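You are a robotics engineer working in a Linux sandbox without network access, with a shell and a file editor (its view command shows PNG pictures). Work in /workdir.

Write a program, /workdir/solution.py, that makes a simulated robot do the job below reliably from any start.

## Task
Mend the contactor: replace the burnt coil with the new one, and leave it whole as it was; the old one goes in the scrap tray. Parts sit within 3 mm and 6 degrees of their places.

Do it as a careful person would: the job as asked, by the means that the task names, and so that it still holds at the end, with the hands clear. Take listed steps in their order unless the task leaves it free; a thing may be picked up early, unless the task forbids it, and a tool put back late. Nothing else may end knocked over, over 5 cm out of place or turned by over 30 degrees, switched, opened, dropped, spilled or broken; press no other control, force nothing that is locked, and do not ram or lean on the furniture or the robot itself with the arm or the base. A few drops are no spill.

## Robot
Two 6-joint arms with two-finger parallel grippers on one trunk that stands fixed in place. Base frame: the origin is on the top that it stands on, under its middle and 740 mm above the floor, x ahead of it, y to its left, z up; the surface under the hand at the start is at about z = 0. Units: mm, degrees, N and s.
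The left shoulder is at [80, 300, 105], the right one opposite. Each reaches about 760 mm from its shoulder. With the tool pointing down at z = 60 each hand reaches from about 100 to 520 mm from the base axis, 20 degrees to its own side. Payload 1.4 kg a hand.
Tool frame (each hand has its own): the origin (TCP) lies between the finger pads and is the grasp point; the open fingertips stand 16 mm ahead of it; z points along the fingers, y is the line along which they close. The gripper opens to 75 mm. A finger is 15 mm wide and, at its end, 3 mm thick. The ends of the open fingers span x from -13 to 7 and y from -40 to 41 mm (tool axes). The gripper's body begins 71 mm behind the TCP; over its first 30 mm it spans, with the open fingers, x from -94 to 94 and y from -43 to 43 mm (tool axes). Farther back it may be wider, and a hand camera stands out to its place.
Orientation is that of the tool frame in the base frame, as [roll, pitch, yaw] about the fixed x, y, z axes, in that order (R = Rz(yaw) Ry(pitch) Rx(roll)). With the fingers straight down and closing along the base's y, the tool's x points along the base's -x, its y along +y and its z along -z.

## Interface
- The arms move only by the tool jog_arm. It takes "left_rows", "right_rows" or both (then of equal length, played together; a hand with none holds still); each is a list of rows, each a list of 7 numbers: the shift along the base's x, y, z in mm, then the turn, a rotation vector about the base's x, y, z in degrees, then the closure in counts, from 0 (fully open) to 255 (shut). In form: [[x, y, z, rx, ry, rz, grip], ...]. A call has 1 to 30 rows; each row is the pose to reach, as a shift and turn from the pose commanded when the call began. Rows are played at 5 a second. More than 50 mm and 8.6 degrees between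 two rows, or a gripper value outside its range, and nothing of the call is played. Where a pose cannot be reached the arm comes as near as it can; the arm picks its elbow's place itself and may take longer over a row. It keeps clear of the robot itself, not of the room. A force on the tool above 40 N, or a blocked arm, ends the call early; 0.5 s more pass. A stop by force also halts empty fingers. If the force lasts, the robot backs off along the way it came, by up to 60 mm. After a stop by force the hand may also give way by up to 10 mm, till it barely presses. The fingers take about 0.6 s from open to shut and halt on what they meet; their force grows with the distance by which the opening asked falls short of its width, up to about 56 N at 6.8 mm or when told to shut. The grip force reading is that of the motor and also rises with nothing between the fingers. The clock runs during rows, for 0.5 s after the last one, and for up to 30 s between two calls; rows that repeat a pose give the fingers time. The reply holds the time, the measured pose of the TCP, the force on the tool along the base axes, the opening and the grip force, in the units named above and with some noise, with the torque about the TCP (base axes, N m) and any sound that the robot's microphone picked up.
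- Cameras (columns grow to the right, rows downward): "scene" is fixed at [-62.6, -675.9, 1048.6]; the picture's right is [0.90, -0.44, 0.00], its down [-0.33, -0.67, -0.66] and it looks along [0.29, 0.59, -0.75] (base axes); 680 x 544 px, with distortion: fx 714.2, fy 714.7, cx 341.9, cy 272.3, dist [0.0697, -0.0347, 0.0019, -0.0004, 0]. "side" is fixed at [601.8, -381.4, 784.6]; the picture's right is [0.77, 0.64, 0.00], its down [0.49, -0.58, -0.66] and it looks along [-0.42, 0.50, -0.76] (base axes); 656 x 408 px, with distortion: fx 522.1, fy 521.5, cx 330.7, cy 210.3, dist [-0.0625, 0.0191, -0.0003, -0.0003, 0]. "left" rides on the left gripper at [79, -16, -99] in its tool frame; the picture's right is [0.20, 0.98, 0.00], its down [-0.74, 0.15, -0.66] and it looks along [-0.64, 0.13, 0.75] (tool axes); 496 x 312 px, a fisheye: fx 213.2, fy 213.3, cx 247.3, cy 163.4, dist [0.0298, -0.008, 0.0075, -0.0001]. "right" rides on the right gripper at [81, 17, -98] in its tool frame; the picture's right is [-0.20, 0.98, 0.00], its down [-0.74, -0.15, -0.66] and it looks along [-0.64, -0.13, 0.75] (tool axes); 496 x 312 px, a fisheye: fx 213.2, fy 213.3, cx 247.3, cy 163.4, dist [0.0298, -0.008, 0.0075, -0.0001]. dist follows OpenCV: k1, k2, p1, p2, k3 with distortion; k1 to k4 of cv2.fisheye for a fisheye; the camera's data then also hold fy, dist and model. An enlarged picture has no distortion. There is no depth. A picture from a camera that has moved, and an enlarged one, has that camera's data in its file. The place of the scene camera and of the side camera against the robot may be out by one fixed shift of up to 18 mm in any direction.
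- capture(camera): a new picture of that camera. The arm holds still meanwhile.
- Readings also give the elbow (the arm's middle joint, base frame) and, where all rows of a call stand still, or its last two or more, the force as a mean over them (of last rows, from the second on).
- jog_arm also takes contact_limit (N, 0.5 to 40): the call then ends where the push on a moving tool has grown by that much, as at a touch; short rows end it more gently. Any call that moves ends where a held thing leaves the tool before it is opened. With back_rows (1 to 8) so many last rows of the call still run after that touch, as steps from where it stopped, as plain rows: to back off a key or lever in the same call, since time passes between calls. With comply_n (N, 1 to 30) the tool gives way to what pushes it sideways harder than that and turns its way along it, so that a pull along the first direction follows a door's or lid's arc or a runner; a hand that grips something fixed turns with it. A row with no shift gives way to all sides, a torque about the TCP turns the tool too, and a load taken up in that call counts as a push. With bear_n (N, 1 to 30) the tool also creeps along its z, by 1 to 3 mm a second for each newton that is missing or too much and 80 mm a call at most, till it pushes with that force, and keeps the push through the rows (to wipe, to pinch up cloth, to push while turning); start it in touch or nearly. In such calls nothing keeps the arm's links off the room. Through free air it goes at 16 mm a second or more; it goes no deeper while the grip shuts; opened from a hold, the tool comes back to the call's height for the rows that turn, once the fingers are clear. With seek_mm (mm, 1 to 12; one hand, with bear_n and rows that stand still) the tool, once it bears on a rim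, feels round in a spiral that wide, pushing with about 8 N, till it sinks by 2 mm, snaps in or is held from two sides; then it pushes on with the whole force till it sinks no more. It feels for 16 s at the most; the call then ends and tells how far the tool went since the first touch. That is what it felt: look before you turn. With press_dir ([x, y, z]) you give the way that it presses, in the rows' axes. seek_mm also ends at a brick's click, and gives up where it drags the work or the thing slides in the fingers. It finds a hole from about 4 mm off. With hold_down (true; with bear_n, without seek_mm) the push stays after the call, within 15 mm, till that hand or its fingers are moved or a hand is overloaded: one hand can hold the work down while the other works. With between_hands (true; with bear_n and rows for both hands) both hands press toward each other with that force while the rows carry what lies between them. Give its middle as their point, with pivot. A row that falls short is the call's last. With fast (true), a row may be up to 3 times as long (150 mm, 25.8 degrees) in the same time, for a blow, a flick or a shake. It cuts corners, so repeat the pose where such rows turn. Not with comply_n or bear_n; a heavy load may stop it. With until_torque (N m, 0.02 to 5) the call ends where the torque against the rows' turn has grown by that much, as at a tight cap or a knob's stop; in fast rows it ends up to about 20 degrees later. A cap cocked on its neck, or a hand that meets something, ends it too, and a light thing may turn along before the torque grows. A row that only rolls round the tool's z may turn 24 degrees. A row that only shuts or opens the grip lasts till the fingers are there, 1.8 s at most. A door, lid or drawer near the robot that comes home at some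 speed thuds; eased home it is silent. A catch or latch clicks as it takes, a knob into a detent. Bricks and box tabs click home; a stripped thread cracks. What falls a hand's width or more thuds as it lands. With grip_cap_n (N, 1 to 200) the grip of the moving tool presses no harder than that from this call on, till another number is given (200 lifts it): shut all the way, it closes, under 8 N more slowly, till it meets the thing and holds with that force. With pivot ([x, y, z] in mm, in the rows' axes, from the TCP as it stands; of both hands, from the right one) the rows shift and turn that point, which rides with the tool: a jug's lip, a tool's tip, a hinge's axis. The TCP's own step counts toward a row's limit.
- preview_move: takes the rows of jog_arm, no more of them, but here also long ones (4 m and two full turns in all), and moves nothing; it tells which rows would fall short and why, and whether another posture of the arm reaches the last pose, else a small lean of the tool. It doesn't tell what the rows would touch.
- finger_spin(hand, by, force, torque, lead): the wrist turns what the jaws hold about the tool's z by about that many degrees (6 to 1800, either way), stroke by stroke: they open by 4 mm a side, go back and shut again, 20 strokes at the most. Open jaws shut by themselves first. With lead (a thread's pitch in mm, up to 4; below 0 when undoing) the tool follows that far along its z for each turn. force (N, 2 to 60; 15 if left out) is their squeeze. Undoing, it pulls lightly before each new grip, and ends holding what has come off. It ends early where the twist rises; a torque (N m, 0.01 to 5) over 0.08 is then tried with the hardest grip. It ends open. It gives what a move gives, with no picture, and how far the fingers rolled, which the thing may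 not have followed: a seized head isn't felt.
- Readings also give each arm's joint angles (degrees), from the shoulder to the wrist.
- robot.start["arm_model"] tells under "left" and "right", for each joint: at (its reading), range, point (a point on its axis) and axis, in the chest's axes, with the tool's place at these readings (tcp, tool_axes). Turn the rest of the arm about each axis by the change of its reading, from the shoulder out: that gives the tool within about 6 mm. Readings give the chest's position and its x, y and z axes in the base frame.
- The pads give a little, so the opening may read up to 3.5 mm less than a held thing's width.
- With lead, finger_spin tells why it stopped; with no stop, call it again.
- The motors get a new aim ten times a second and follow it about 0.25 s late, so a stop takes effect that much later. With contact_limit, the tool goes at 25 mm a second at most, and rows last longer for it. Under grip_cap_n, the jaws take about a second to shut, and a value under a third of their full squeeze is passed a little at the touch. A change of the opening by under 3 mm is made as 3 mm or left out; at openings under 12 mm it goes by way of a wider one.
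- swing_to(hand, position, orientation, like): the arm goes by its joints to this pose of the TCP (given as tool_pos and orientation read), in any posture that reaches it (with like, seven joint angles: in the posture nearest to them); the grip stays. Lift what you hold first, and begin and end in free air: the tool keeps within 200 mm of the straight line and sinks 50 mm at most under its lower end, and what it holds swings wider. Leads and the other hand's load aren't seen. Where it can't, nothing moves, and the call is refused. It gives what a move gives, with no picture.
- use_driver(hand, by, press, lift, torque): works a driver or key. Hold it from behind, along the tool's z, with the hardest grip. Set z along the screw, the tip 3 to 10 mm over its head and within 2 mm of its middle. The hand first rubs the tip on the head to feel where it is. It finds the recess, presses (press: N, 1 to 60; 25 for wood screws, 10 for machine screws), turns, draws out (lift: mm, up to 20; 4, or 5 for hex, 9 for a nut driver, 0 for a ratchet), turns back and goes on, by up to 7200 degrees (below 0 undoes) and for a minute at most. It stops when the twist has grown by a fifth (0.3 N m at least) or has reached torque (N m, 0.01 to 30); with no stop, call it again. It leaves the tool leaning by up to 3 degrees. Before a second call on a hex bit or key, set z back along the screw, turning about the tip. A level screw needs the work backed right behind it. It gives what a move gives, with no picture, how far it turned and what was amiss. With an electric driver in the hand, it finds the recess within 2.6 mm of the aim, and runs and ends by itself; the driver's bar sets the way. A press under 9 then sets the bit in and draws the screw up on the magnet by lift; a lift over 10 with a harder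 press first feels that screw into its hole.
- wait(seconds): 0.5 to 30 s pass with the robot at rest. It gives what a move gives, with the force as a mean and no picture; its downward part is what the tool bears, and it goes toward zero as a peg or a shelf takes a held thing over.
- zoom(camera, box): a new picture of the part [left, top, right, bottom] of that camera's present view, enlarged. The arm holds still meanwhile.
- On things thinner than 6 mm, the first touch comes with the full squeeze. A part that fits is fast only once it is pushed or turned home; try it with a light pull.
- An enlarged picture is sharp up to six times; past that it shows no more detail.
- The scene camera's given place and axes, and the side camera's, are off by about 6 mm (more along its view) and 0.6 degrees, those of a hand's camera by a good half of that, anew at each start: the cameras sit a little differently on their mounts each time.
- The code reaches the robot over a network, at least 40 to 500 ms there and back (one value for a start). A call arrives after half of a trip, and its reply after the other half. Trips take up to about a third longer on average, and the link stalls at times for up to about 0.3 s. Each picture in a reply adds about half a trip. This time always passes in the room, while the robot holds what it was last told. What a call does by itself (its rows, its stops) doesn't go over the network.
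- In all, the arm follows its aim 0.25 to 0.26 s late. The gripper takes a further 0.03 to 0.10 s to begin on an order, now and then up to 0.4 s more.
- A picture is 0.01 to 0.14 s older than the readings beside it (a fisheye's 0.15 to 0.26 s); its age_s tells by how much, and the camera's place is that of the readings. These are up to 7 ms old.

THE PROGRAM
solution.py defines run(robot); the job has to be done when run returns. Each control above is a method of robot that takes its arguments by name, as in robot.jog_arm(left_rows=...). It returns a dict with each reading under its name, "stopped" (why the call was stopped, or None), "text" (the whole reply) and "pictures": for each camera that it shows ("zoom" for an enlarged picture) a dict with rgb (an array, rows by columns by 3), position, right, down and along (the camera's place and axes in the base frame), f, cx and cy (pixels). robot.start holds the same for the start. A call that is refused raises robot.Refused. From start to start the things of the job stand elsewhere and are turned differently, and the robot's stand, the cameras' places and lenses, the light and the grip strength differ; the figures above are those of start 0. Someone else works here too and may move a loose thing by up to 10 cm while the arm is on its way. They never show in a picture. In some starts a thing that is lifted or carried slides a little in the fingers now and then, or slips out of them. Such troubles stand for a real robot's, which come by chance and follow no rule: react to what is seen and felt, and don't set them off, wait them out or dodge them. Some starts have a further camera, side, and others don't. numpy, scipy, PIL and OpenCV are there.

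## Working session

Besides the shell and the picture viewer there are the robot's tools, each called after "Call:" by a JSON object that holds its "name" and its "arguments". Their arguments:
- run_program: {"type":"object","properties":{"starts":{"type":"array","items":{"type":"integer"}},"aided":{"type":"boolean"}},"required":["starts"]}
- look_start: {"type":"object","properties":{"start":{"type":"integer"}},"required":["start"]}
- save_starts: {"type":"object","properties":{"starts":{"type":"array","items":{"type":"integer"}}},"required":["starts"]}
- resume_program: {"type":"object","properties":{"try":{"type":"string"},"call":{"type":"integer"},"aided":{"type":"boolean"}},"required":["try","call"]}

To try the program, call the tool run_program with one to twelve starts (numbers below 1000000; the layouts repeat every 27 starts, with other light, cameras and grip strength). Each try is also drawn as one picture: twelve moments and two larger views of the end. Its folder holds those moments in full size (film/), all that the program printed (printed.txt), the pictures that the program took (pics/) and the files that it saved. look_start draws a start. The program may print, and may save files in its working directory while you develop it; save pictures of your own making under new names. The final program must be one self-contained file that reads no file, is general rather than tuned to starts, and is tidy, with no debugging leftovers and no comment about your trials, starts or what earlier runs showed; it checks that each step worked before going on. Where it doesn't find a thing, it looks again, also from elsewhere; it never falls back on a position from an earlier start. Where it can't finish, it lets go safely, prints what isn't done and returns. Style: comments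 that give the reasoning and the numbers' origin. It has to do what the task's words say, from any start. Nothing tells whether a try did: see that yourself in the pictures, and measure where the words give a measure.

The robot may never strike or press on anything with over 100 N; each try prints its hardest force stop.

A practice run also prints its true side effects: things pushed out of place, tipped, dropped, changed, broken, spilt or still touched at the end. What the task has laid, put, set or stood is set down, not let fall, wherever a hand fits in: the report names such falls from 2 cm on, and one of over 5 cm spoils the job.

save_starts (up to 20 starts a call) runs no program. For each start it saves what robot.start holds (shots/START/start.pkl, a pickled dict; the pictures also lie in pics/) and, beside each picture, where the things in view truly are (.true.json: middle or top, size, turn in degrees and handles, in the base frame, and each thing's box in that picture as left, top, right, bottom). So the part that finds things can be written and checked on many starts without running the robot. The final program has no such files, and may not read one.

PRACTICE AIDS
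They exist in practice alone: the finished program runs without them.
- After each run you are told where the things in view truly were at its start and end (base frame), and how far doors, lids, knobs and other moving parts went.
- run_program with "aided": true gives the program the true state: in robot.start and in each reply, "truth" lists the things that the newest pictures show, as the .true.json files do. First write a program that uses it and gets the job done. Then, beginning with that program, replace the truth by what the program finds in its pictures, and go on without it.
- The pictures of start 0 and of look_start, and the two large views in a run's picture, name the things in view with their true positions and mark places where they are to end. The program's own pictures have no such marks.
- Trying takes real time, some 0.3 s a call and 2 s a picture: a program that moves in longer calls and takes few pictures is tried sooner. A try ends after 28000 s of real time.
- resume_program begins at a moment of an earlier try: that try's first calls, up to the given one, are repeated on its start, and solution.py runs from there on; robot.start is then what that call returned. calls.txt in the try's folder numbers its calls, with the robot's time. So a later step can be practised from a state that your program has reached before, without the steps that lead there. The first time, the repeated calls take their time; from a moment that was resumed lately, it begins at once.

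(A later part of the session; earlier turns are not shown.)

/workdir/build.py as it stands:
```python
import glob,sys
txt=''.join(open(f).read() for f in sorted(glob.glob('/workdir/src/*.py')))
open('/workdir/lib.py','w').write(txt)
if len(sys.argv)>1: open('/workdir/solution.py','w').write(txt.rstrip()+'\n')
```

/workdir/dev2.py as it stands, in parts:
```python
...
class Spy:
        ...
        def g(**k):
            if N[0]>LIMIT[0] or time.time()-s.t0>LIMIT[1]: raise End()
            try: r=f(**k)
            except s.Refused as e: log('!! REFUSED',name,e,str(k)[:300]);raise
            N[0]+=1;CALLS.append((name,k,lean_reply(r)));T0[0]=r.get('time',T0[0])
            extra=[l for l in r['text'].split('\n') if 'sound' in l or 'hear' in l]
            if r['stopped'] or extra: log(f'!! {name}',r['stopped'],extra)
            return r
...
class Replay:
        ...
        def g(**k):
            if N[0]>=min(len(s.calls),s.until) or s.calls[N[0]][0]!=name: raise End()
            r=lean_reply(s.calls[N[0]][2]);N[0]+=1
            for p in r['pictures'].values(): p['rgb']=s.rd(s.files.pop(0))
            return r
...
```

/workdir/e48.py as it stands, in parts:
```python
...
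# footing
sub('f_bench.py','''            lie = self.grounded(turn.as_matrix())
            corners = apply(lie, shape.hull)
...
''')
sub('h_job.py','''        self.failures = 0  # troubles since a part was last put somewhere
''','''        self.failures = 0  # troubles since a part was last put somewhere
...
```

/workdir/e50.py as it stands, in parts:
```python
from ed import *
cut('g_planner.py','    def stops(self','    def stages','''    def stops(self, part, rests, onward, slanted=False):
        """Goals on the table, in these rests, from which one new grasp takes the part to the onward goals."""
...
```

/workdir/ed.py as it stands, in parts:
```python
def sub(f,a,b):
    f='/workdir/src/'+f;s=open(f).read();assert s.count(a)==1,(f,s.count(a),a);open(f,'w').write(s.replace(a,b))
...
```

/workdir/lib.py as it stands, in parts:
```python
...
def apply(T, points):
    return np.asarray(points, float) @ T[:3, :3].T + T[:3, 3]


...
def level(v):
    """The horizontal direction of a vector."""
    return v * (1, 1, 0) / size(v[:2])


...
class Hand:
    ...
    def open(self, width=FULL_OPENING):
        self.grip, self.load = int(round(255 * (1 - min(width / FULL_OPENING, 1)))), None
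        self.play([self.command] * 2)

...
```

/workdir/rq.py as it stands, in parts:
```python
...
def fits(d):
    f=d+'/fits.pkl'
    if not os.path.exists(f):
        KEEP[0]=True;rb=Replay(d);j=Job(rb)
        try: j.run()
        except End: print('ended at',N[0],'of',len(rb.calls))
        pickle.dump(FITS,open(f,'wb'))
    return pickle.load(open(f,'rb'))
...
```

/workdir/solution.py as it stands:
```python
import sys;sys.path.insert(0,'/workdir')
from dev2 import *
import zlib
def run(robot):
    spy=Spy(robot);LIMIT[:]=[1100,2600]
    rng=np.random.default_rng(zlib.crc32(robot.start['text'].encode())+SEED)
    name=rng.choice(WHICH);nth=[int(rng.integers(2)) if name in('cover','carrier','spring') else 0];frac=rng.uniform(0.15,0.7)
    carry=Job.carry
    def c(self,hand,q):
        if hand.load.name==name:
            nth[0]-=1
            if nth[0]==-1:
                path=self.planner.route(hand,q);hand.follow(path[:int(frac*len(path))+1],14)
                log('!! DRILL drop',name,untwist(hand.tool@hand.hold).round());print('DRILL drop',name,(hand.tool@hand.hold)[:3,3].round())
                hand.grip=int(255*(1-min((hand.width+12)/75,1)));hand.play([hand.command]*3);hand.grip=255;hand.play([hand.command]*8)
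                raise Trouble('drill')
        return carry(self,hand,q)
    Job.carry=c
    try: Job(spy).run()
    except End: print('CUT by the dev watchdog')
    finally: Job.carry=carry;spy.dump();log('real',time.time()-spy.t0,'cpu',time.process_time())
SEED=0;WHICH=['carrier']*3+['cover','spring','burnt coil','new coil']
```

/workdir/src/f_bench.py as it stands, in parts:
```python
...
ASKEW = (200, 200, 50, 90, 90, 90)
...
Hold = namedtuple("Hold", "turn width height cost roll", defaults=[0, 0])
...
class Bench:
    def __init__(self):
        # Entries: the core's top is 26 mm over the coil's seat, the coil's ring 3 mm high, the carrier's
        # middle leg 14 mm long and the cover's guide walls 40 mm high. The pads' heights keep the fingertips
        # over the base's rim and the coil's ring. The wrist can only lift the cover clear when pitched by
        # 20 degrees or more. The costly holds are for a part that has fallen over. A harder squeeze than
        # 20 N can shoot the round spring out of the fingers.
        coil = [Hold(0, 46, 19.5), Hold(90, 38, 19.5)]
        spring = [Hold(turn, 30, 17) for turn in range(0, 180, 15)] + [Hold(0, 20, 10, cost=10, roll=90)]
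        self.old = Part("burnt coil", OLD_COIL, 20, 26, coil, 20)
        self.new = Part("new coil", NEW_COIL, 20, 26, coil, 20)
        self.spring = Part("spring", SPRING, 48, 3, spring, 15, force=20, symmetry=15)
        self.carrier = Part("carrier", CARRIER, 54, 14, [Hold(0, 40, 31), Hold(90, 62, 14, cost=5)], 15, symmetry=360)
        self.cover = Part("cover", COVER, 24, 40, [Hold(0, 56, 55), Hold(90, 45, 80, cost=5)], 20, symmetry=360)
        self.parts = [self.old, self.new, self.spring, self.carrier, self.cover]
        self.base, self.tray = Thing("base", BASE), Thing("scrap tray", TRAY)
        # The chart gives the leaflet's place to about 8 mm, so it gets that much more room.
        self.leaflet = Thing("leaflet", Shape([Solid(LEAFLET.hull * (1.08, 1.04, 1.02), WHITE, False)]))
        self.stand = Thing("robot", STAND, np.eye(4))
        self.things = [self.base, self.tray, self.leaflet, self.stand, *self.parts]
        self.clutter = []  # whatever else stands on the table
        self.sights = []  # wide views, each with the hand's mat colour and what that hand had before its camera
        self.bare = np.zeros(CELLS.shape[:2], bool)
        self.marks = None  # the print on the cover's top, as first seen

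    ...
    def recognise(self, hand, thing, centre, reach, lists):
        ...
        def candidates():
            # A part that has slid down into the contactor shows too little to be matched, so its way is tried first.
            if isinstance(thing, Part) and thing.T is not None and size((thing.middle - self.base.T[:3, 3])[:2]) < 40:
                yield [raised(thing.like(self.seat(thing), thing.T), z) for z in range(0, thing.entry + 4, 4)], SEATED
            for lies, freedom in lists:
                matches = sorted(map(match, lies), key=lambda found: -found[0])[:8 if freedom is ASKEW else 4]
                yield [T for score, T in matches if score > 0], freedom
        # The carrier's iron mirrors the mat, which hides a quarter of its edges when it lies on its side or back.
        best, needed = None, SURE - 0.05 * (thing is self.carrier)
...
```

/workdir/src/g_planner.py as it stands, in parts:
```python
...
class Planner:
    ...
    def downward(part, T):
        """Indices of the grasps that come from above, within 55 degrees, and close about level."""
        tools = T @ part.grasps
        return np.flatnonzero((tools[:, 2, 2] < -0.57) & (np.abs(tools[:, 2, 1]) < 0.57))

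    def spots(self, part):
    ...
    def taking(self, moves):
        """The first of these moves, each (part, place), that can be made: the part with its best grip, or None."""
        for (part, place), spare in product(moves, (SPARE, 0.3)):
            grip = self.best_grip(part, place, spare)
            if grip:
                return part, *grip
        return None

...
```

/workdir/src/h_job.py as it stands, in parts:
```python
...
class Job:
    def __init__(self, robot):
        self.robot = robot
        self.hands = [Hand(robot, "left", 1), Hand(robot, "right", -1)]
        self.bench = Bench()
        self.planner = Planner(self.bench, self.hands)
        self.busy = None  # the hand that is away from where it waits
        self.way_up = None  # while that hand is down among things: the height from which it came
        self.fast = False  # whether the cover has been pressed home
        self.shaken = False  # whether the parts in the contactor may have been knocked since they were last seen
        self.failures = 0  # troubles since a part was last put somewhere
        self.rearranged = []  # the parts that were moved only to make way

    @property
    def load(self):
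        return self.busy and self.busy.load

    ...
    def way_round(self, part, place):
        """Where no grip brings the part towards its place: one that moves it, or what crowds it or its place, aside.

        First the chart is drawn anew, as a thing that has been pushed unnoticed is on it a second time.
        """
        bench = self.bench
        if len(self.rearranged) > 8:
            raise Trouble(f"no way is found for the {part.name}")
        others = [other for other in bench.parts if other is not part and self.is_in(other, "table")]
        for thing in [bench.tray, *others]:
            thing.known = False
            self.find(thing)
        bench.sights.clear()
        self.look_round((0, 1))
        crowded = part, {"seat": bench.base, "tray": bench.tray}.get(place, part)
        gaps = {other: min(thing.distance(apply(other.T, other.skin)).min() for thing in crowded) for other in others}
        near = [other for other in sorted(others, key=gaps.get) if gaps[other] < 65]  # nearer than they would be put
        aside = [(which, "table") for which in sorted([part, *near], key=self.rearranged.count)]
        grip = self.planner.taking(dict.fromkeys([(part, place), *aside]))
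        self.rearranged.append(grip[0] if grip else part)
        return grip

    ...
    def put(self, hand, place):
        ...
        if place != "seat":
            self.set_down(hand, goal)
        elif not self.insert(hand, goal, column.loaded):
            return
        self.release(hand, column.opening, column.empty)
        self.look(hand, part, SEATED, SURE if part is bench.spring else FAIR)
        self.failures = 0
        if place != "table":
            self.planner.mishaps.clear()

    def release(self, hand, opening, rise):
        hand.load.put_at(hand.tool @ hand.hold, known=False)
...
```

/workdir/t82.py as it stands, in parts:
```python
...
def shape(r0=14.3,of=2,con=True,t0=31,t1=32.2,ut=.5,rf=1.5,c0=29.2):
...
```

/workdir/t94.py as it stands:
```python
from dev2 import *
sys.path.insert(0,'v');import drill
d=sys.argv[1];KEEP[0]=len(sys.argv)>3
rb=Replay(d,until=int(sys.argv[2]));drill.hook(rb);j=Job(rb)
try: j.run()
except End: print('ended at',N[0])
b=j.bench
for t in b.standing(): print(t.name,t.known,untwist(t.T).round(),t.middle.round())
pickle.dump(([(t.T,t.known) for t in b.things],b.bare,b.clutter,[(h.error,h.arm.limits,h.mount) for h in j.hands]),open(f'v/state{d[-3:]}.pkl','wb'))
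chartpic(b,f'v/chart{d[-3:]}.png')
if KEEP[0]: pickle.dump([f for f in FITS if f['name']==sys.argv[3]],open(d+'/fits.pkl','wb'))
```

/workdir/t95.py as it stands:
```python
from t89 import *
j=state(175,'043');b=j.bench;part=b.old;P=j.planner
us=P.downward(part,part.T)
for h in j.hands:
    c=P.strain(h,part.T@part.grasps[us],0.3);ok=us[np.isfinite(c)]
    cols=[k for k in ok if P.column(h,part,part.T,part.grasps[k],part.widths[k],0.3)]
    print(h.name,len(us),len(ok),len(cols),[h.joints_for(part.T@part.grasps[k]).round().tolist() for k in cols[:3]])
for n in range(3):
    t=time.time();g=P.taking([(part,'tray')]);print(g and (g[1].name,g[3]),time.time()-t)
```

View /workdir/v/a.png

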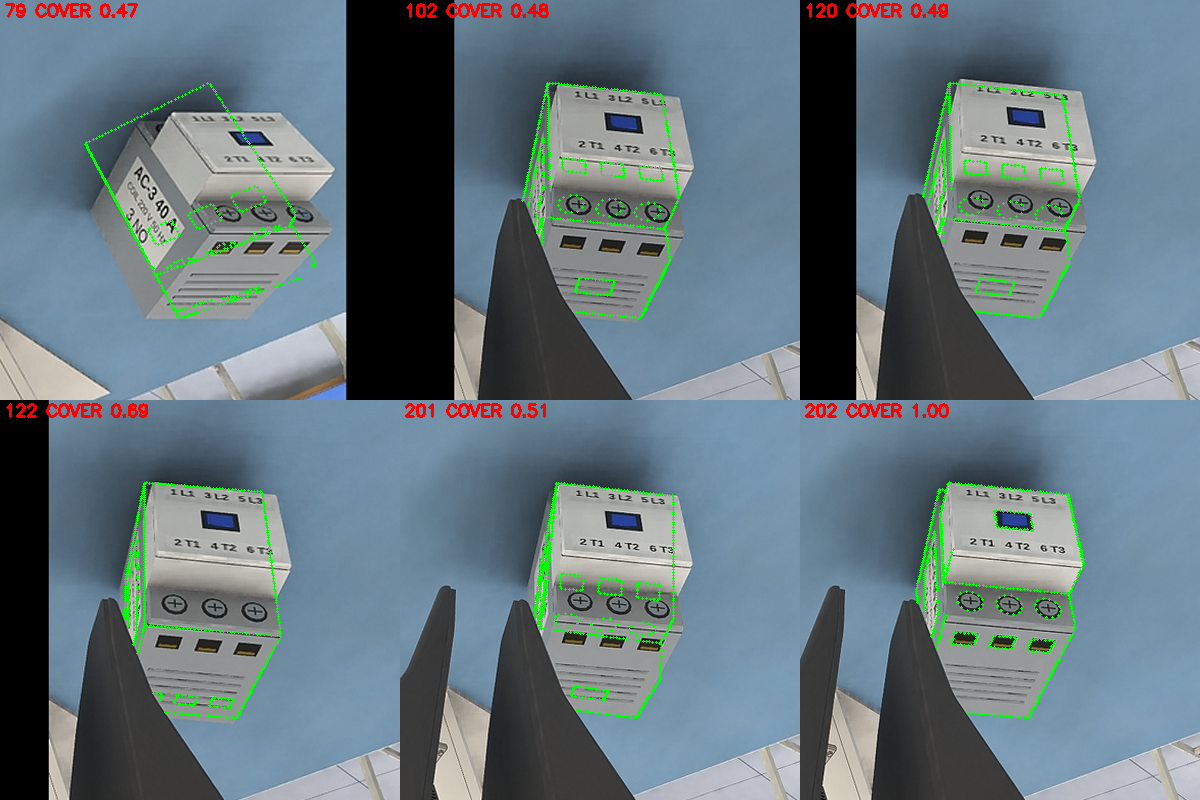

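```bash
cd /workdir && cat > e51.py <<'E'
from ed import *
sub('f_bench.py','''        coil = [Hold(0, 46, 19.5), Hold(90, 38, 19.5)]
''','''        coil = [Hold(0, 46, 19.5), Hold(90, 38, 19.5)]
        coil += [Hold(hold.turn, hold.width, 28 - hold.height, cost=5, roll=180) for hold in coil]
''')
sub('f_bench.py','''                matches = sorted(map(match, lies), key=lambda found: -found[0])[:8 if freedom is ASKEW else 4]
                yield [T for score, T in matches if score > 0], freedom
''','''                count = max(8, len(lies) // 6) if freedom is ASKEW else 4  # a box looks much the same on any side
                matches = sorted(map(match, lies), key=lambda found: -found[0])[:count]
                yield [T for score, T in matches if score > 0], freedom
''')
sub('g_planner.py','''        """Indices of the grasps that come from above, within 55 degrees, and close about level."""
        tools = T @ part.grasps
        return np.flatnonzero((tools[:, 2, 2] < -0.57) & (np.abs(tools[:, 2, 1]) < 0.57))
''','''        """Indices of the grasps that come from above, within 55 degrees, close about level and end over its foot."""
        tools = T @ part.grasps
        over = tools[:, 2] @ (-1.5, 0, 16, 1) > apply(T, part.shape.hull)[:, 2].min() + 3
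        return np.flatnonzero((tools[:, 2, 2] < -0.57) & (np.abs(tools[:, 2, 1]) < 0.57) & over)
''')
sub('h_job.py','''        aside = [(which, "table") for which in sorted([part, *near], key=self.rearranged.count)]
        grip = self.planner.taking(dict.fromkeys([(part, place), *aside]))
        self.rearranged.append(grip[0] if grip else part)
''','''        # None is moved a second time before a shove has been tried.
        aside = [which for which in [part, *near] if self.rearranged.count(which) <= self.rearranged.count("shove")]
        grip = self.planner.taking(dict.fromkeys([(part, place), *product(aside, ["table"])]))
        self.rearranged.append(grip[0] if grip else "shove")
''')
sub('h_job.py','if len(self.rearranged) > 8:','if len(self.rearranged) > 10:')
sub('h_job.py','''        self.rearranged = []  # the parts that were moved only to make way
''','''        self.rearranged = []  # the parts moved aside, and the shoves, since a part last got to its place
''')
sub('h_job.py','''            self.planner.mishaps.clear()
''','''            self.planner.mishaps.clear()
            self.rearranged.clear()
''')
E
python3 e51.py && python3 build.py && awk 'length>120' src/*.py
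export OMP_NUM_THREADS=1 OPENBLAS_NUM_THREADS=1
(python3 t95.py; timeout 250 python3 t92.py new 2; timeout 100 python3 t92.py old 3; timeout 150 python3 t92.py carrier 5) > v/o1.txt 2>&1 &
timeout 570 python3 t94.py runs/043_start180 123 COVER > v/o2.txt 2>&1; wait; cat v/o1.txt v/o2.txt
python3 - <<'E'
from rq import *
F=pickle.load(open('runs/043_start180/fits.pkl','rb'))
for c in sorted({f['call'] for f in F if f['call']>75}): print(c,[round(float(g['q']),2) for g in F if g['call']==c])
E
```

```text
left 128 0 0 []
right 128 72 37 [[12.0, 15.0, 116.0, 52.0, 108.0, -80.0], [10.0, 14.0, 116.0, 53.0, 103.0, -83.0], [7.0, 12.0, 116.0, 53.0, 98.0, -85.0]]
('right', np.int64(38)) 0.48478102684020996
('right', np.int64(38)) 0.4848144054412842
('right', np.int64(38)) 0.48360395431518555
new [ 0. -1.  0.] (156, 0) l38>90 l38>0 l46>seat (38s)
new [ 0. -1.  0.] (406, 261) l38>0 l46>seat (4s)
new [ 1. -0. -0.] (156, 0) l46>0 l46>seat (4s)
new [ 1. -0. -0.] (406, 261) l46>90 l46>0 l46>seat (32s)
new [-1.  0.  0.] (156, 0) l46>90 l46>0 l46>seat (35s)
new [-1.  0.  0.] (406, 261) l46>0 l46>seat (4s)
new [-0.  1. -0.] (156, 0) r38>0 l46>seat (4s)
new [-0.  1. -0.] (406, 261) l38>0 l46>seat (4s)
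new [ 0.  0. -1.] (156, 0) r46>90 r46>0 l46>seat (24s)
new [ 0.  0. -1.] (406, 261) l46>90 l46>0 l46>seat (22s)
old [ 0. -1.  0.] (156, 0) r38>0 l46>tray (11s)
old [ 0. -1.  0.] (406, 261) l38>0 l46>tray (10s)
old [ 1. -0. -0.] (156, 0) l46>tray (1s)
old [ 1. -0. -0.] (406, 261) l46>0 l46>tray (8s)
old [-1.  0.  0.] (156, 0) l46>0 l46>tray (8s)
old [-1.  0.  0.] (406, 261) l46>tray (25s)
old [-0.  1. -0.] (156, 0) r38>0 r38>tray (10s)
old [-0.  1. -0.] (406, 261) l38>0 l38>tray (9s)
old [ 0.  0. -1.] (156, 0) r46>tray (1s)
old [ 0.  0. -1.] (406, 261) l38>tray (1s)
carrier [-0.  1. -0.] (156, 0) l62>90 l62>0 l40>seat (33s)
carrier [-0.  1. -0.] (406, 261) l62>90 l62>0 l40>seat (35s)
carrier [ 0.  0. -1.] (156, 0) l62>90 l62>0 l40>seat (15s)
carrier [ 0.  0. -1.] (406, 261) l62>90 r62>0 r40>seat (14s)
carrier [-0.89 -0.45  0.  ] (156, 0) FALLBACK NONE (0s)
carrier [-0.89 -0.45  0.  ] (406, 261) r40>seat (0s)
carrier [-0.    0.81  0.59] (156, 0) l62>0 l40>seat (3s)
carrier [-0.    0.81  0.59] (406, 261) l62>0 l40>seat (2s)
carrier [ 0.75 -0.   -0.67] (156, 0) r40>180 r62>90 r62>0 r40>seat (36s)
DRILL drop cover [389. 132.  80.]
ended at 80
base True [361. -17.   0.   0.   0.   2.] [353. -17.  32.]
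scrap tray True [ 331. -241.   -1.   -0.   -0.  126.] [ 331. -241.   17.]
leaflet True [ 622. -128.    0.    0.    0.    0.] [ 622. -128.  135.]
robot True [8. 3. 0. 0. 0. 0.] [ 34.   3. 450.]
burnt coil True [361. -17.  20.   0.   0.   2.] [361. -17.  35.]
new coil True [374.  85.   1.   0.  -0. 117.] [374.  85.  16.]
spring True [361. -17.  48.   0.   0.   2.] [361. -17.  58.]
carrier True [361. -17.  54.   0.   0.   2.] [361. -17.  79.]
cover False [390. 133.  20.   1.   6.  -7.] [394. 132.  64.]
something True [0. 0. 0. 0. 0. 0.] [ 242. -508.   28.]
79 [0.3, 0.26, 0.26, 0.25, 0.47, 0.21, 0.25, 0.41, 0.25, 0.35, 0.42, 0.35]
80 [0.25, 0.24, 0.37, 0.26, 0.36, 0.28, 0.19, 0.22, 0.39, 0.25, 0.52, 0.25, 0.3, 0.19, 0.42, 0.42, 0.23, 0.31, 0.36, 0.32, 0.31, 0.37, 0.44]
```

```bash
cd /workdir && cp lib.py v/lib44.py && sed -i 's/count = max(8, len(lies) \/\/ 6) if/count = (max(8, len(lies) \/\/ 6) if __import__("dev2").N[0]>115 else 8) if/' lib.py && export OMP_NUM_THREADS=1 OPENBLAS_NUM_THREADS=1 && timeout 570 python3 t94.py runs/043_start180 123 COVER | grep -i "cover\|ended"; python3 - <<'E'
from rq import *
F=pickle.load(open('runs/043_start180/fits.pkl','rb'))
for c in sorted({f['call'] for f in F if f['call']>115}): print(c,[round(float(g['q']),2) for g in F if g['call']==c])
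E
python3 build.py; sed -i "s/^SEED=0;WHICH=.*/SEED=1;WHICH=['carrier']*3+['cover']*2+['spring','new coil']/" v/drill.py; cp v/drill.py solution.py
```

```text
DRILL drop cover [389. 132.  80.]
ended at 123
cover True [511. 210.  42. -39. -84. -39.] [482. 244.  42.]
120 [0.39, 0.4, 0.48, 0.49]
121 [0.33, 0.32, 0.35, 0.5, 0.39, 0.46, 0.44, 0.5, 0.5, 0.23]
122 [0.37, 0.39, 0.55, 0.56, 0.69, 0.61, 0.62, 0.54, 0.6, 0.54, 1.0, 0.56, 0.56, 0.99, 1.0, 0.63, 0.41, 0.42, 0.58, 0.46, 0.63, 0.59, 0.59]
123 [0.97, 0.97]
```

Call:
{"name": "run_program", "arguments": {"starts": [192,193,194,195,196,197,198,199,204,205,206,207]}}

```text
start 192: the program ran to its end; ended at 888 s after 470 calls; force stops 0; side effects: none; picture: runs/044_start192/film.png
truly, at the start (base frame, mm): new coil middle [272.0, 251.0, 16.0], turned 92.0 degrees; contactor cover middle [300.0, -20.0, 69.0], turned -90.0 degrees; scrap tray top [250.0, -314.0, 3.0], turned -107.0 degrees; scrap tray middle [250.0, -314.0, 18.0], turned -107.0 degrees; leaflet middle [551.0, 82.0, 133.0], turned -88.0 degrees; green coil middle [150.0, -480.0, 25.0], turned 9.0 degrees
truly, at the end (base frame, mm): new coil middle [301.0, -19.0, 36.0], turned 90.0 degrees; return spring middle [301.0, -19.0, 58.0], turned -90.0 degrees; contactor cover middle [300.0, -20.0, 69.0], turned -90.0 degrees; burnt coil middle [240.0, -315.0, 20.0], turned 89.0 degrees; scrap tray top [250.0, -315.0, 3.0], turned -108.0 degrees; green coil middle [150.0, -480.0, 25.0], turned 9.0 degrees; scrap tray middle [250.0, -315.0, 18.0], turned -108.0 degrees
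DRILL drop carrier [ 304. -104.   89.]
The contactor is mended, and the burnt coil is in the scrap tray.

start 193: the program ran to its end; ended at 1242 s after 577 calls; force stops 0; side effects: none; picture: runs/044_start193/film.png
truly, at the start (base frame, mm): new coil middle [250.0, 79.0, 16.0], turned -160.0 degrees; contactor cover middle [300.0, -70.0, 69.0], turned -90.0 degrees; scrap tray top [468.0, -320.0, 3.0], turned -100.0 degrees; scrap tray middle [468.0, -320.0, 18.0], turned -100.0 degrees; leaflet middle [504.0, 12.0, 133.0], turned -99.0 degrees; green coil middle [150.0, -530.0, 25.0], turned 9.0 degrees
truly, at the end (base frame, mm): new coil middle [301.0, -69.0, 36.0], turned 90.0 degrees; return spring middle [301.0, -69.0, 58.0], turned -91.0 degrees; contact carrier middle [300.0, -69.0, 79.0], turned -90.0 degrees; contactor cover middle [143.0, -373.0, 28.0], turned 96.0 degrees; burnt coil middle [465.0, -320.0, 20.0], turned -92.0 degrees; scrap tray top [468.0, -320.0, 3.0], turned -100.0 degrees; green coil middle [150.0, -530.0, 25.0], turned 9.0 degrees; scrap tray middle [468.0, -320.0, 18.0], turned -100.0 degrees
DRILL drop cover [ 335. -399.  102.]
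Giving up (no hand can get at the cover). Not done: cover into its seat.

start 194: the program ran to its end; ended at 1077 s after 563 calls; force stops 0; side effects: none; picture: runs/044_start194/film.png
truly, at the start (base frame, mm): new coil middle [454.0, -113.0, 16.0], turned 166.0 degrees; contactor cover middle [350.0, 30.0, 69.0], turned -90.0 degrees; scrap tray top [273.0, -230.0, 3.0], turned -124.0 degrees; scrap tray middle [273.0, -230.0, 18.0], turned -124.0 degrees; green coil middle [200.0, -430.0, 25.0], turned 9.0 degrees; leaflet middle [620.0, 111.0, 133.0], turned -92.0 degrees
truly, at the end (base frame, mm): new coil middle [351.0, 30.0, 36.0], turned 90.0 degrees; contact carrier middle [349.0, 30.0, 79.0], turned 90.0 degrees; contactor cover middle [350.0, 30.0, 69.0], turned -90.0 degrees; burnt coil middle [273.0, -231.0, 20.0], turned -151.0 degrees; scrap tray top [273.0, -230.0, 3.0], turned -124.0 degrees; green coil middle [200.0, -430.0, 25.0], turned 9.0 degrees; scrap tray middle [273.0, -230.0, 18.0], turned -124.0 degrees
DRILL drop carrier [243.  98.  79.]
The contactor is mended, and the burnt coil is in the scrap tray.

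start 195: the program ran to its end; ended at 935 s after 503 calls; force stops 0; side effects: none; picture: runs/044_start195/film.png
truly, at the start (base frame, mm): new coil middle [397.0, 81.0, 16.0], turned 137.0 degrees; contactor cover middle [350.0, -20.0, 69.0], turned -90.0 degrees; scrap tray top [464.0, -309.0, 3.0], turned -48.0 degrees; scrap tray middle [464.0, -309.0, 18.0], turned -48.0 degrees; green coil middle [200.0, -480.0, 25.0], turned 9.0 degrees; leaflet middle [622.0, 51.0, 133.0], turned -89.0 degrees
truly, at the end (base frame, mm): new coil middle [351.0, -19.0, 36.0], turned -90.0 degrees; return spring middle [350.0, -20.0, 58.0], turned -92.0 degrees; contact carrier middle [349.0, -21.0, 79.0], turned -90.0 degrees; contactor cover middle [350.0, -20.0, 69.0], turned -90.0 degrees; burnt coil middle [463.0, -308.0, 20.0], turned -87.0 degrees; scrap tray top [464.0, -309.0, 3.0], turned -48.0 degrees; green coil middle [200.0, -480.0, 25.0], turned 9.0 degrees; scrap tray middle [464.0, -309.0, 18.0], turned -48.0 degrees
DRILL drop carrier [259.  38.  71.]
The contactor is mended, and the burnt coil is in the scrap tray.

start 196: the program ran to its end; ended at 1017 s after 455 calls; force stops 0; side effects: none; picture: runs/044_start196/film.png
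truly, at the start (base frame, mm): new coil middle [330.0, 143.0, 16.0], turned -21.0 degrees; contactor cover middle [350.0, 30.0, 69.0], turned -90.0 degrees; scrap tray top [377.0, -206.0, 3.0], turned -105.0 degrees; scrap tray middle [377.0, -206.0, 18.0], turned -105.0 degrees; green coil middle [200.0, -430.0, 25.0], turned 9.0 degrees; leaflet middle [598.0, 86.0, 133.0], turned -94.0 degrees
truly, at the end (base frame, mm): new coil middle [351.0, 29.0, 36.0], turned -90.0 degrees; return spring middle [351.0, 30.0, 58.0], turned -94.0 degrees; contactor cover middle [350.0, 30.0, 69.0], turned -90.0 degrees; burnt coil middle [374.0, -208.0, 20.0], turned -89.0 degrees; scrap tray top [377.0, -206.0, 3.0], turned -105.0 degrees; green coil middle [200.0, -430.0, 25.0], turned 9.0 degrees; scrap tray middle [377.0, -206.0, 18.0], turned -105.0 degrees
DRILL drop carrier [226. -40.  39.]
The contactor is mended, and the burnt coil is in the scrap tray.

start 197: the program ran to its end; ended at 2334 s after 775 calls; force stops 0; side effects: none; picture: runs/044_start197/film.png
truly, at the start (base frame, mm): new coil middle [215.0, 145.0, 16.0], turned 87.0 degrees; contactor cover middle [250.0, 30.0, 69.0], turned -90.0 degrees; scrap tray top [346.0, -267.0, 3.0], turned -77.0 degrees; scrap tray middle [346.0, -267.0, 18.0], turned -77.0 degrees; leaflet middle [486.0, 91.0, 133.0], turned -86.0 degrees; green coil middle [100.0, -430.0, 25.0], turned 9.0 degrees
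truly, at the end (base frame, mm): new coil middle [250.0, 30.0, 36.0], turned 90.0 degrees; return spring middle [-147.0, 693.0, 7.0], turned 129.0 degrees; contact carrier middle [275.0, 428.0, 25.0], turned -62.0 degrees; contactor cover middle [249.0, -502.0, 45.0], turned 26.0 degrees; burnt coil middle [346.0, -267.0, 20.0], turned -92.0 degrees; scrap tray top [346.0, -267.0, 3.0], turned -77.0 degrees; scrap tray middle [346.0, -267.0, 18.0], turned -77.0 degrees; green coil middle [100.0, -430.0, 25.0], turned 9.0 degrees; leaflet middle [486.0, 91.0, 133.0], turned -86.0 degrees
DRILL drop spring [303.  97.  93.]
CUT by the dev watchdog

start 198: the program ran to its end; ended at 802 s after 384 calls; force stops 0; side effects: none; picture: runs/044_start198/film.png
truly, at the start (base frame, mm): new coil middle [206.0, 229.0, 16.0], turned 37.0 degrees; contactor cover middle [250.0, -20.0, 69.0], turned -90.0 degrees; scrap tray top [304.0, -253.0, 3.0], turned -83.0 degrees; scrap tray middle [304.0, -253.0, 18.0], turned -83.0 degrees; leaflet middle [516.0, 13.0, 133.0], turned -87.0 degrees; green coil middle [100.0, -480.0, 25.0], turned 9.0 degrees
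truly, at the end (base frame, mm): new coil middle [251.0, -19.0, 36.0], turned 90.0 degrees; return spring middle [251.0, -20.0, 58.0], turned -99.0 degrees; contactor cover middle [250.0, -20.0, 69.0], turned -90.0 degrees; burnt coil middle [303.0, -252.0, 20.0], turned -92.0 degrees; scrap tray top [304.0, -253.0, 3.0], turned -83.0 degrees; green coil middle [100.0, -480.0, 25.0], turned 9.0 degrees; scrap tray middle [304.0, -253.0, 18.0], turned -83.0 degrees
DRILL drop cover [274. 107.  59.]
The contactor is mended, and the burnt coil is in the scrap tray.

start 199: the program ran to its end; ended at 758 s after 416 calls; force stops 0; side effects: none; picture: runs/044_start199/film.png
truly, at the start (base frame, mm): new coil middle [200.0, 164.0, 16.0], turned 39.0 degrees; contactor cover middle [350.0, 130.0, 69.0], turned -90.0 degrees; scrap tray top [312.0, -106.0, 3.0], turned -123.0 degrees; green coil middle [200.0, -330.0, 25.0], turned 9.0 degrees; scrap tray middle [312.0, -106.0, 18.0], turned -123.0 degrees; leaflet middle [598.0, 149.0, 133.0], turned -84.0 degrees
truly, at the end (base frame, mm): new coil middle [351.0, 129.0, 36.0], turned 90.0 degrees; return spring middle [351.0, 129.0, 58.0], turned -94.0 degrees; contactor cover middle [350.0, 130.0, 69.0], turned -90.0 degrees; burnt coil middle [312.0, -104.0, 20.0], turned -151.0 degrees; scrap tray top [312.0, -106.0, 3.0], turned -123.0 degrees; green coil middle [200.0, -330.0, 25.0], turned 9.0 degrees; scrap tray middle [312.0, -106.0, 18.0], turned -123.0 degrees
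DRILL drop new coil [237. 142.  52.]
The contactor is mended, and the burnt coil is in the scrap tray.

start 204: the program ran to its end; ended at 1010 s after 459 calls; force stops 0; side effects: none; picture: runs/044_start204/film.png
truly, at the start (base frame, mm): new coil middle [273.0, 35.0, 16.0], turned 122.0 degrees; contactor cover middle [350.0, -70.0, 69.0], turned -90.0 degrees; scrap tray top [317.0, -212.0, 3.0], turned -88.0 degrees; scrap tray middle [317.0, -212.0, 18.0], turned -88.0 degrees; leaflet middle [589.0, -162.0, 133.0], turned -86.0 degrees; green coil middle [200.0, -530.0, 25.0], turned 9.0 degrees
truly, at the end (base frame, mm): new coil middle [351.0, -69.0, 36.0], turned 90.0 degrees; return spring middle [351.0, -70.0, 58.0], turned -84.0 degrees; contact carrier middle [349.0, -71.0, 79.0], turned -90.0 degrees; contactor cover middle [350.0, -70.0, 69.0], turned -90.0 degrees; burnt coil middle [315.0, -213.0, 20.0], turned -59.0 degrees; scrap tray top [317.0, -212.0, 3.0], turned -88.0 degrees; green coil middle [200.0, -530.0, 25.0], turned 9.0 degrees; scrap tray middle [317.0, -212.0, 18.0], turned -88.0 degrees
DRILL drop carrier [355.  16.  95.]
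The contactor is mended, and the burnt coil is in the scrap tray.

start 205: the program ran to its end; ended at 1057 s after 549 calls; force stops 0; side effects: none; picture: runs/044_start205/film.png
truly, at the start (base frame, mm): new coil middle [357.0, 138.0, 16.0], turned -105.0 degrees; contactor cover middle [350.0, -20.0, 69.0], turned -90.0 degrees; scrap tray top [464.0, -321.0, 3.0], turned -126.0 degrees; scrap tray middle [464.0, -321.0, 18.0], turned -126.0 degrees; leaflet middle [540.0, 108.0, 133.0], turned -85.0 degrees; green coil middle [200.0, -480.0, 25.0], turned 9.0 degrees
truly, at the end (base frame, mm): new coil middle [351.0, -19.0, 36.0], turned -90.0 degrees; contact carrier middle [350.0, -21.0, 79.0], turned -90.0 degrees; contactor cover middle [350.0, -20.0, 69.0], turned -90.0 degrees; burnt coil middle [465.0, -322.0, 20.0], turned -89.0 degrees; scrap tray top [464.0, -321.0, 3.0], turned -126.0 degrees; green coil middle [200.0, -480.0, 25.0], turned 9.0 degrees; scrap tray middle [464.0, -321.0, 18.0], turned -126.0 degrees
DRILL drop carrier [270.  29.  57.]
The contactor is mended, and the burnt coil is in the scrap tray.

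start 206: the program ran to its end; ended at 1931 s after 611 calls; force stops 0; side effects: none; picture: runs/044_start206/film.png
truly, at the start (base frame, mm): new coil middle [322.0, 100.0, 16.0], turned 112.0 degrees; contactor cover middle [350.0, -20.0, 69.0], turned -90.0 degrees; scrap tray top [311.0, -299.0, 3.0], turned -69.0 degrees; scrap tray middle [311.0, -299.0, 18.0], turned -69.0 degrees; leaflet middle [532.0, 43.0, 133.0], turned -93.0 degrees; green coil middle [200.0, -480.0, 25.0], turned 9.0 degrees
truly, at the end (base frame, mm): new coil middle [322.0, 100.0, 16.0], turned 112.0 degrees; return spring middle [350.0, -21.0, 58.0], turned -89.0 degrees; contact carrier middle [536.0, -190.0, 21.0], turned -49.0 degrees; contactor cover middle [168.0, 70.0, 45.0], turned 2.0 degrees; burnt coil middle [350.0, -20.0, 36.0], turned -90.0 degrees; scrap tray top [287.0, -310.0, 3.0], turned -66.0 degrees; green coil middle [200.0, -480.0, 25.0], turned 9.0 degrees; scrap tray middle [287.0, -310.0, 18.0], turned -66.0 degrees; leaflet middle [532.0, 43.0, 133.0], turned -93.0 degrees
DRILL drop carrier [ 379. -259.   72.]
CUT by the dev watchdog

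start 207: the program ran to its end; ended at 615 s after 349 calls; force stops 0; side effects: none; picture: runs/044_start207/film.png
truly, at the start (base frame, mm): new coil middle [369.0, 79.0, 16.0], turned -155.0 degrees; contactor cover middle [350.0, -20.0, 69.0], turned -90.0 degrees; scrap tray top [312.0, -243.0, 3.0], turned -56.0 degrees; scrap tray middle [312.0, -243.0, 18.0], turned -56.0 degrees; leaflet middle [606.0, -134.0, 133.0], turned -92.0 degrees; green coil middle [200.0, -480.0, 25.0], turned 9.0 degrees
truly, at the end (base frame, mm): new coil middle [351.0, -19.0, 36.0], turned -90.0 degrees; return spring middle [351.0, -19.0, 58.0], turned -88.0 degrees; contact carrier middle [351.0, -20.0, 79.0], turned -91.0 degrees; contactor cover middle [350.0, -20.0, 69.0], turned -90.0 degrees; burnt coil middle [309.0, -245.0, 20.0], turned -92.0 degrees; scrap tray top [312.0, -243.0, 3.0], turned -56.0 degrees; green coil middle [200.0, -480.0, 25.0], turned 9.0 degrees; scrap tray middle [312.0, -243.0, 18.0], turned -56.0 degrees
DRILL drop spring [ 385. -115.   58.]
The contactor is mended, and the burnt coil is in the scrap tray.
```

```bash
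cd /workdir && for n in 193 206 197; do echo "## $n"; sed -n '/DRILL/,$p' runs/044_start$n/log.txt | grep 'taking\|leaving\|!!\|> find\|shov\|way_round\|> unload' | grep -v "find \(scrap\|new coil\)" | cut -c1-135 | head -48; tail -1 runs/044_start$n/log.txt; done
```

```text
## 193
[321] !! DRILL drop cover [ 335. -399.  102.   -0.    2.  -26.]
[322] !! jog_arm None ['heard: thud']
[323] !! TROUBLE in put: drill
[326] > find cover t=619.0
[426] > way_round cover seat t=896.9
[442] > shove cover t=940.6
[442] !! TROUBLE in shove: no hand can get at the cover
[443] > find cover t=943.6
[445] > way_round cover seat t=943.6
[461] > shove cover t=982.9
[461] !! TROUBLE in shove: no hand can get at the cover
[462] > find cover t=986.0
[464] > way_round cover seat t=986.0
[480] > shove cover t=1025.3
[480] !! TROUBLE in shove: no hand can get at the cover
[481] > find cover t=1028.2
[483] > way_round cover seat t=1028.2
[499] > shove cover t=1066.6
[499] !! TROUBLE in shove: no hand can get at the cover
[500] > unload  t=1069.7
[500] > find cover t=1069.7
[502] > way_round cover seat t=1069.7
[518] > shove cover t=1107.8
[518] !! TROUBLE in shove: no hand can get at the cover
[519] > unload  t=1110.9
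[519] > find cover t=1110.9
[521] > way_round cover seat t=1110.9
[537] > shove cover t=1148.8
[537] !! TROUBLE in shove: no hand can get at the cover
[538] > unload  t=1151.9
[538] > find cover t=1151.9
[540] > way_round cover seat t=1151.9
[556] > shove cover t=1191.0
[556] !! TROUBLE in shove: no hand can get at the cover
[557] > unload  t=1194.1
[557] > find cover t=1194.1
[559] > way_round cover seat t=1194.1
[575] > shove cover t=1232.7
[575] !! TROUBLE in shove: no hand can get at the cover
[576] > unload  t=1235.8
[576] > unload  t=1235.8
[577] real 1546.028793811798 cpu 198.428436338
## 206
[98] !! DRILL drop carrier [ 379. -259.   72.    0.    2.  -16.]
[100] !! TROUBLE in put: drill
[103] > find carrier t=233.3
[211] !! TROUBLE in find: the carrier was not found
[212] > find carrier t=628.2
[338] !! TROUBLE in find: the carrier was not found
[339] > find carrier t=1061.6
[453] !! TROUBLE in find: the carrier was not found
[454] > find carrier t=1453.5
[563] !! TROUBLE in find: the carrier was not found
[564] > unload  t=1798.6
[564] > find carrier t=1798.6
[611] real 2602.79043674469 cpu 804.549700384
## 197
[243] !! DRILL drop spring [303.  97.  93.   1.   1.  -8.]
[244] !! jog_arm None ['heard: thud']
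[245] !! TROUBLE in put: drill
[248] > find spring t=592.3
[347] !! TROUBLE in find: the spring was not found
[348] > find spring t=948.0
[446] !! TROUBLE in find: the spring was not found
[447] > find spring t=1290.8
[540] > way_round spring seat t=1608.0
[542] > find carrier t=1608.0
[549] > find cover t=1629.3
[563]   taking right cover q=[ 49.   1. 118.  59.  83. -70.] grasp=[  5.  -0.  61.   8.  -0. 180.] w=56 (60, 15, 75)
[577]   leaving table [ 286. -500.    0.    0.    0.  120.] q=[-49.   6. 111.  56.  89.  12.] hold=[  4.1   0.1  61.7   7.8   0.2 179.7
[596] > way_round spring seat t=1753.4
[601] > find carrier t=1765.5
[604] > find cover t=1765.5
[705] !! TROUBLE in find: the cover was not found
[706] > find cover t=2120.8
[775] real 2600.632705926895 cpu 475.958283727
```

View /workdir/runs/044_start206/film.png

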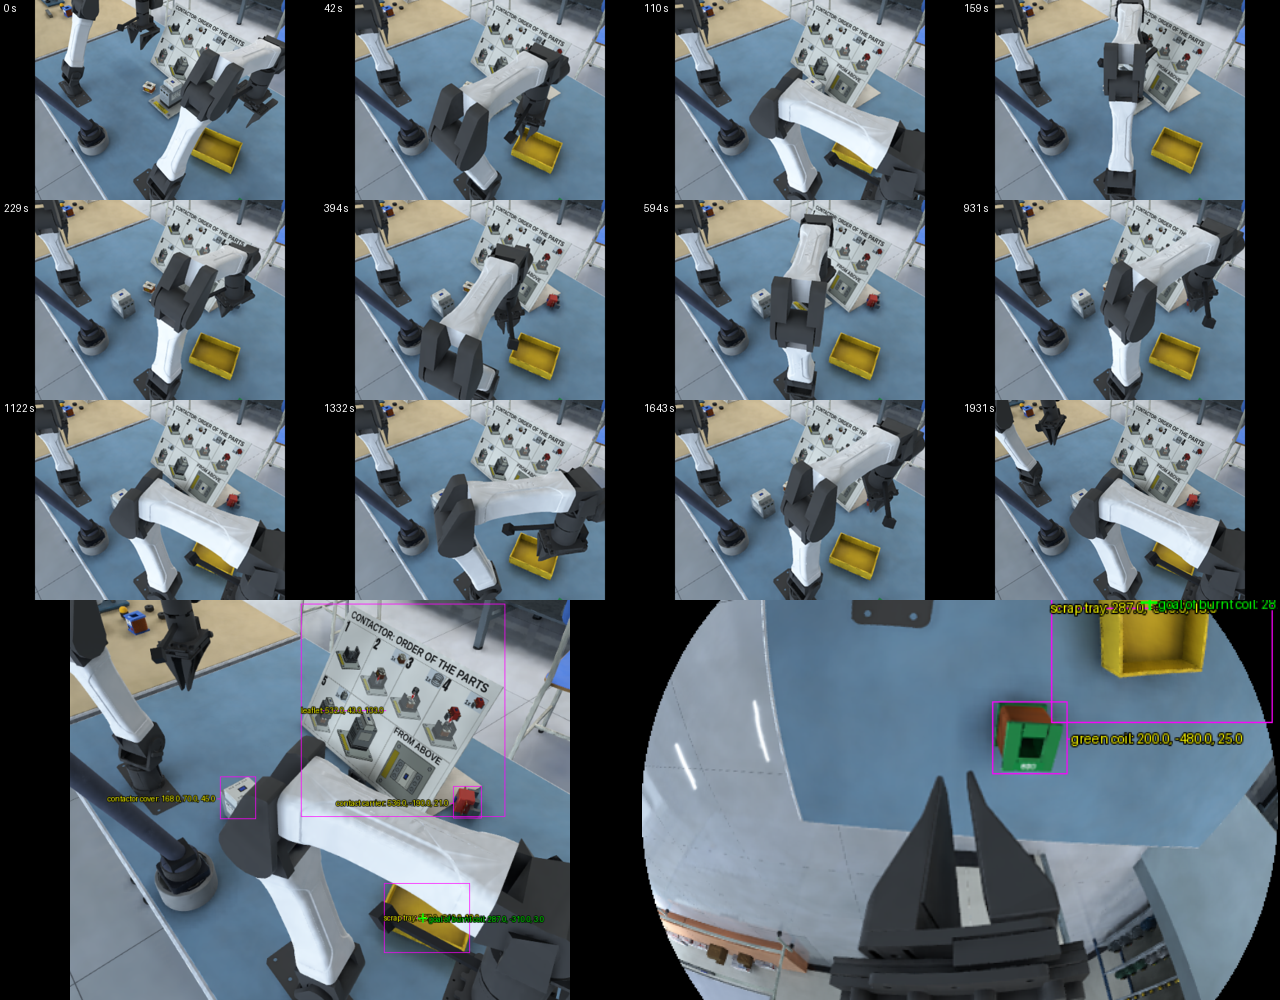

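View /workdir/runs/044_start193/film.png

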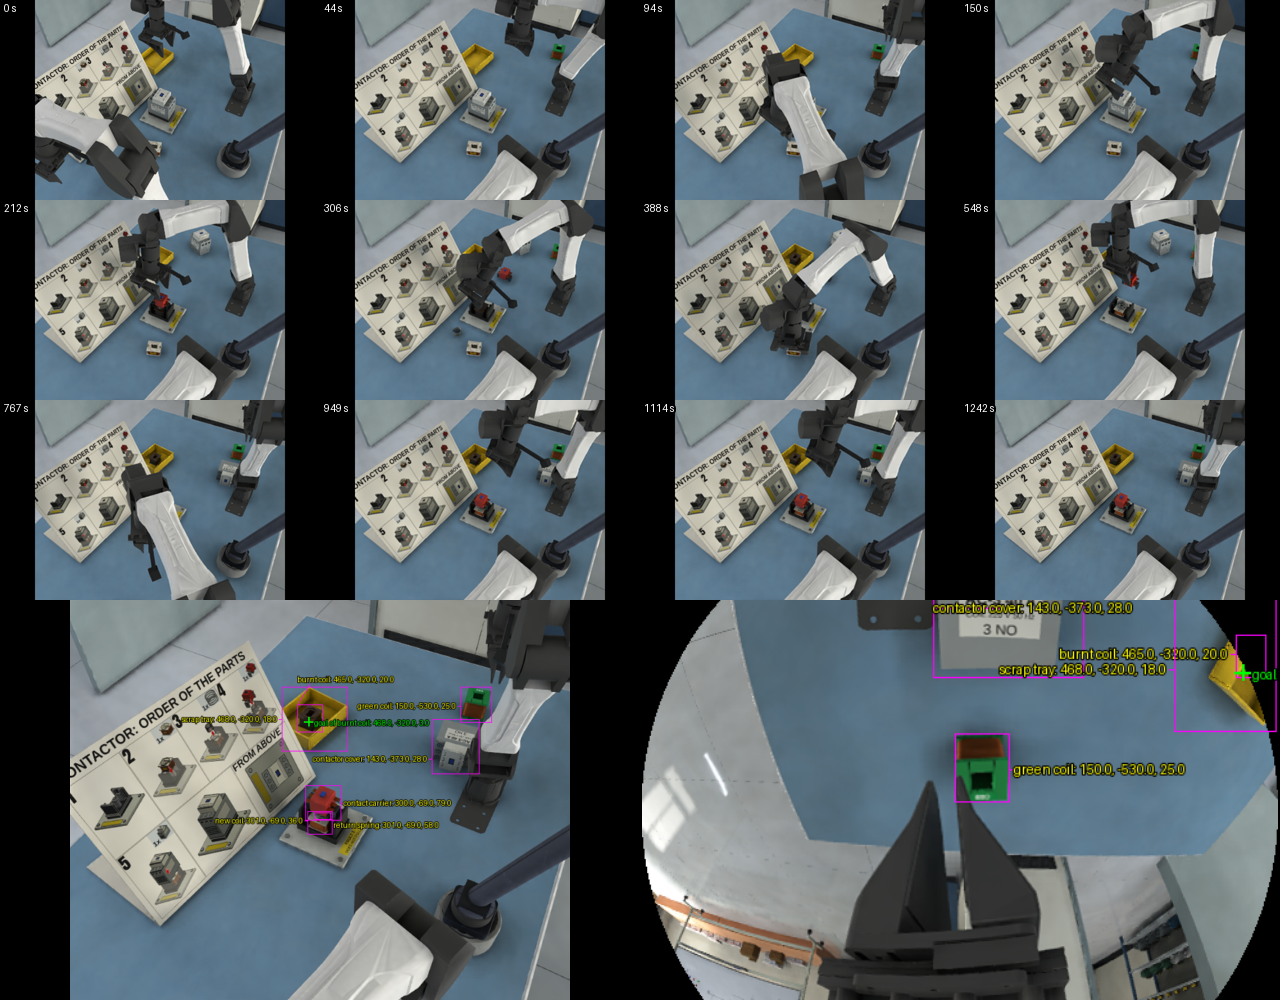

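```bash
cd /workdir && awk -F'[][]' '$2>=577 && $2<=706' runs/044_start197/log.txt | grep "fit COVER\|pick_out\|lower\|> find" | awk '{k=$1" "$3; if(!(k in m)||$4>m[k]){m[k]=$4;l[k]=$0}} END{for(k in l)print l[k]}' | sort -t'[' -k2 -n | cut -c1-110 | head -60; grep -n "" runs/044_start197/calls.txt | sed -n '590,612p' | cut -c1-150; ls runs/044_start197/pics | wc -l
```

```text
[577]     fit COVER q=0.96 n=591 f=509 d=[ 0.8  1.1 -0.1  0.1 -0.1 -0.1]
[581]     fit COVER q=0.94 n=591 f=508 d=[-0.   0.1 -0.1  0.  -0.  -0.1]
[583]     fit COVER q=0.94 n=591 f=509 d=[-0. -0.  0. -0.  0.  0.]
[593]   lower 25.0 held=True z -0.4 F [-1.8  0.1 -2.1]
[596]     fit COVER q=0.99 n=706 f=680 d=[-1.7  1.4 -1.3 -0.5  2.1 -0.6]
[596] > find scrap tray t=1753.4
[596] > pick_out right scrap tray   t=1753.4
[599] > pick_out right scrap tray    t=1765.5
[601] > find carrier t=1765.5
[601] > pick_out right carrier   t=1765.5
[604] > find cover t=1765.5
[604] > pick_out right cover   t=1765.5
[605] > pick_out right cover    t=1787.5
[606]     fit COVER q=0.36 n=1042 f=369 d=[-6.2 -9.7 -5.6 -8.6  1.8  2.9]
[622] > pick_out right cover    t=1834.4
[627] > pick_out left cover    t=1851.6
[632] > pick_out right cover    t=1868.5
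[637] > pick_out left cover    t=1887.7
[656] > pick_out right cover    t=1939.7
[661] > pick_out left cover    t=1955.2
[662]     fit COVER q=0.27 n=837 f=754 d=[-32.6   4.4  -3.8   0.2   0.4  10.3]
[667] > pick_out right cover    t=1975.3
[670] > pick_out right cover    t=1980.8
[675] > pick_out left cover    t=1998.5
[679] > pick_out right cover    t=2013.3
[681] > pick_out right cover    t=2019.2
[686] > pick_out left cover    t=2034.9
[687]     fit COVER q=0.35 n=848 f=750 d=[-5.3 14.2 10.1 -3.6 15.1 10.6]
[692] > pick_out right cover    t=2060.4
[695] > pick_out right cover    t=2068.1
[700] > pick_out left cover    t=2087.5
[704] > pick_out right cover    t=2110.2
[705]     fit COVER q=0.81 n=354 f=236 d=[  2.9 -27.   17.4  -8.8  -2.6  -1.7]
[706] > find cover t=2120.8
[706] > pick_out right cover   t=2120.8
590:590 1743.1 s jog_arm
591:591 1744.7 s jog_arm
592:592 1746.3 s jog_arm
593:593 1747.6 s jog_arm
594:594 1749.2 s jog_arm
595:595 1753.4 s jog_arm
596:596 1753.9 s zoom
597:597 1763.5 s jog_arm
598:598 1765.5 s jog_arm
599:599 1766.0 s zoom
600:600 1767.2 s zoom
601:601 1768.8 s zoom
602:602 1769.8 s zoom
603:603 1771.5 s zoom
604:604 1774.2 s zoom
605:605 1787.5 s jog_arm
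606:606 1788.1 s zoom
607:607 1798.1 s jog_arm
608:608 1804.3 s jog_arm
609:609 1804.8 s zoom
610:610 1805.8 s capture
611:611 1809.1 s jog_arm
612:612 1809.7 s zoom
708
```

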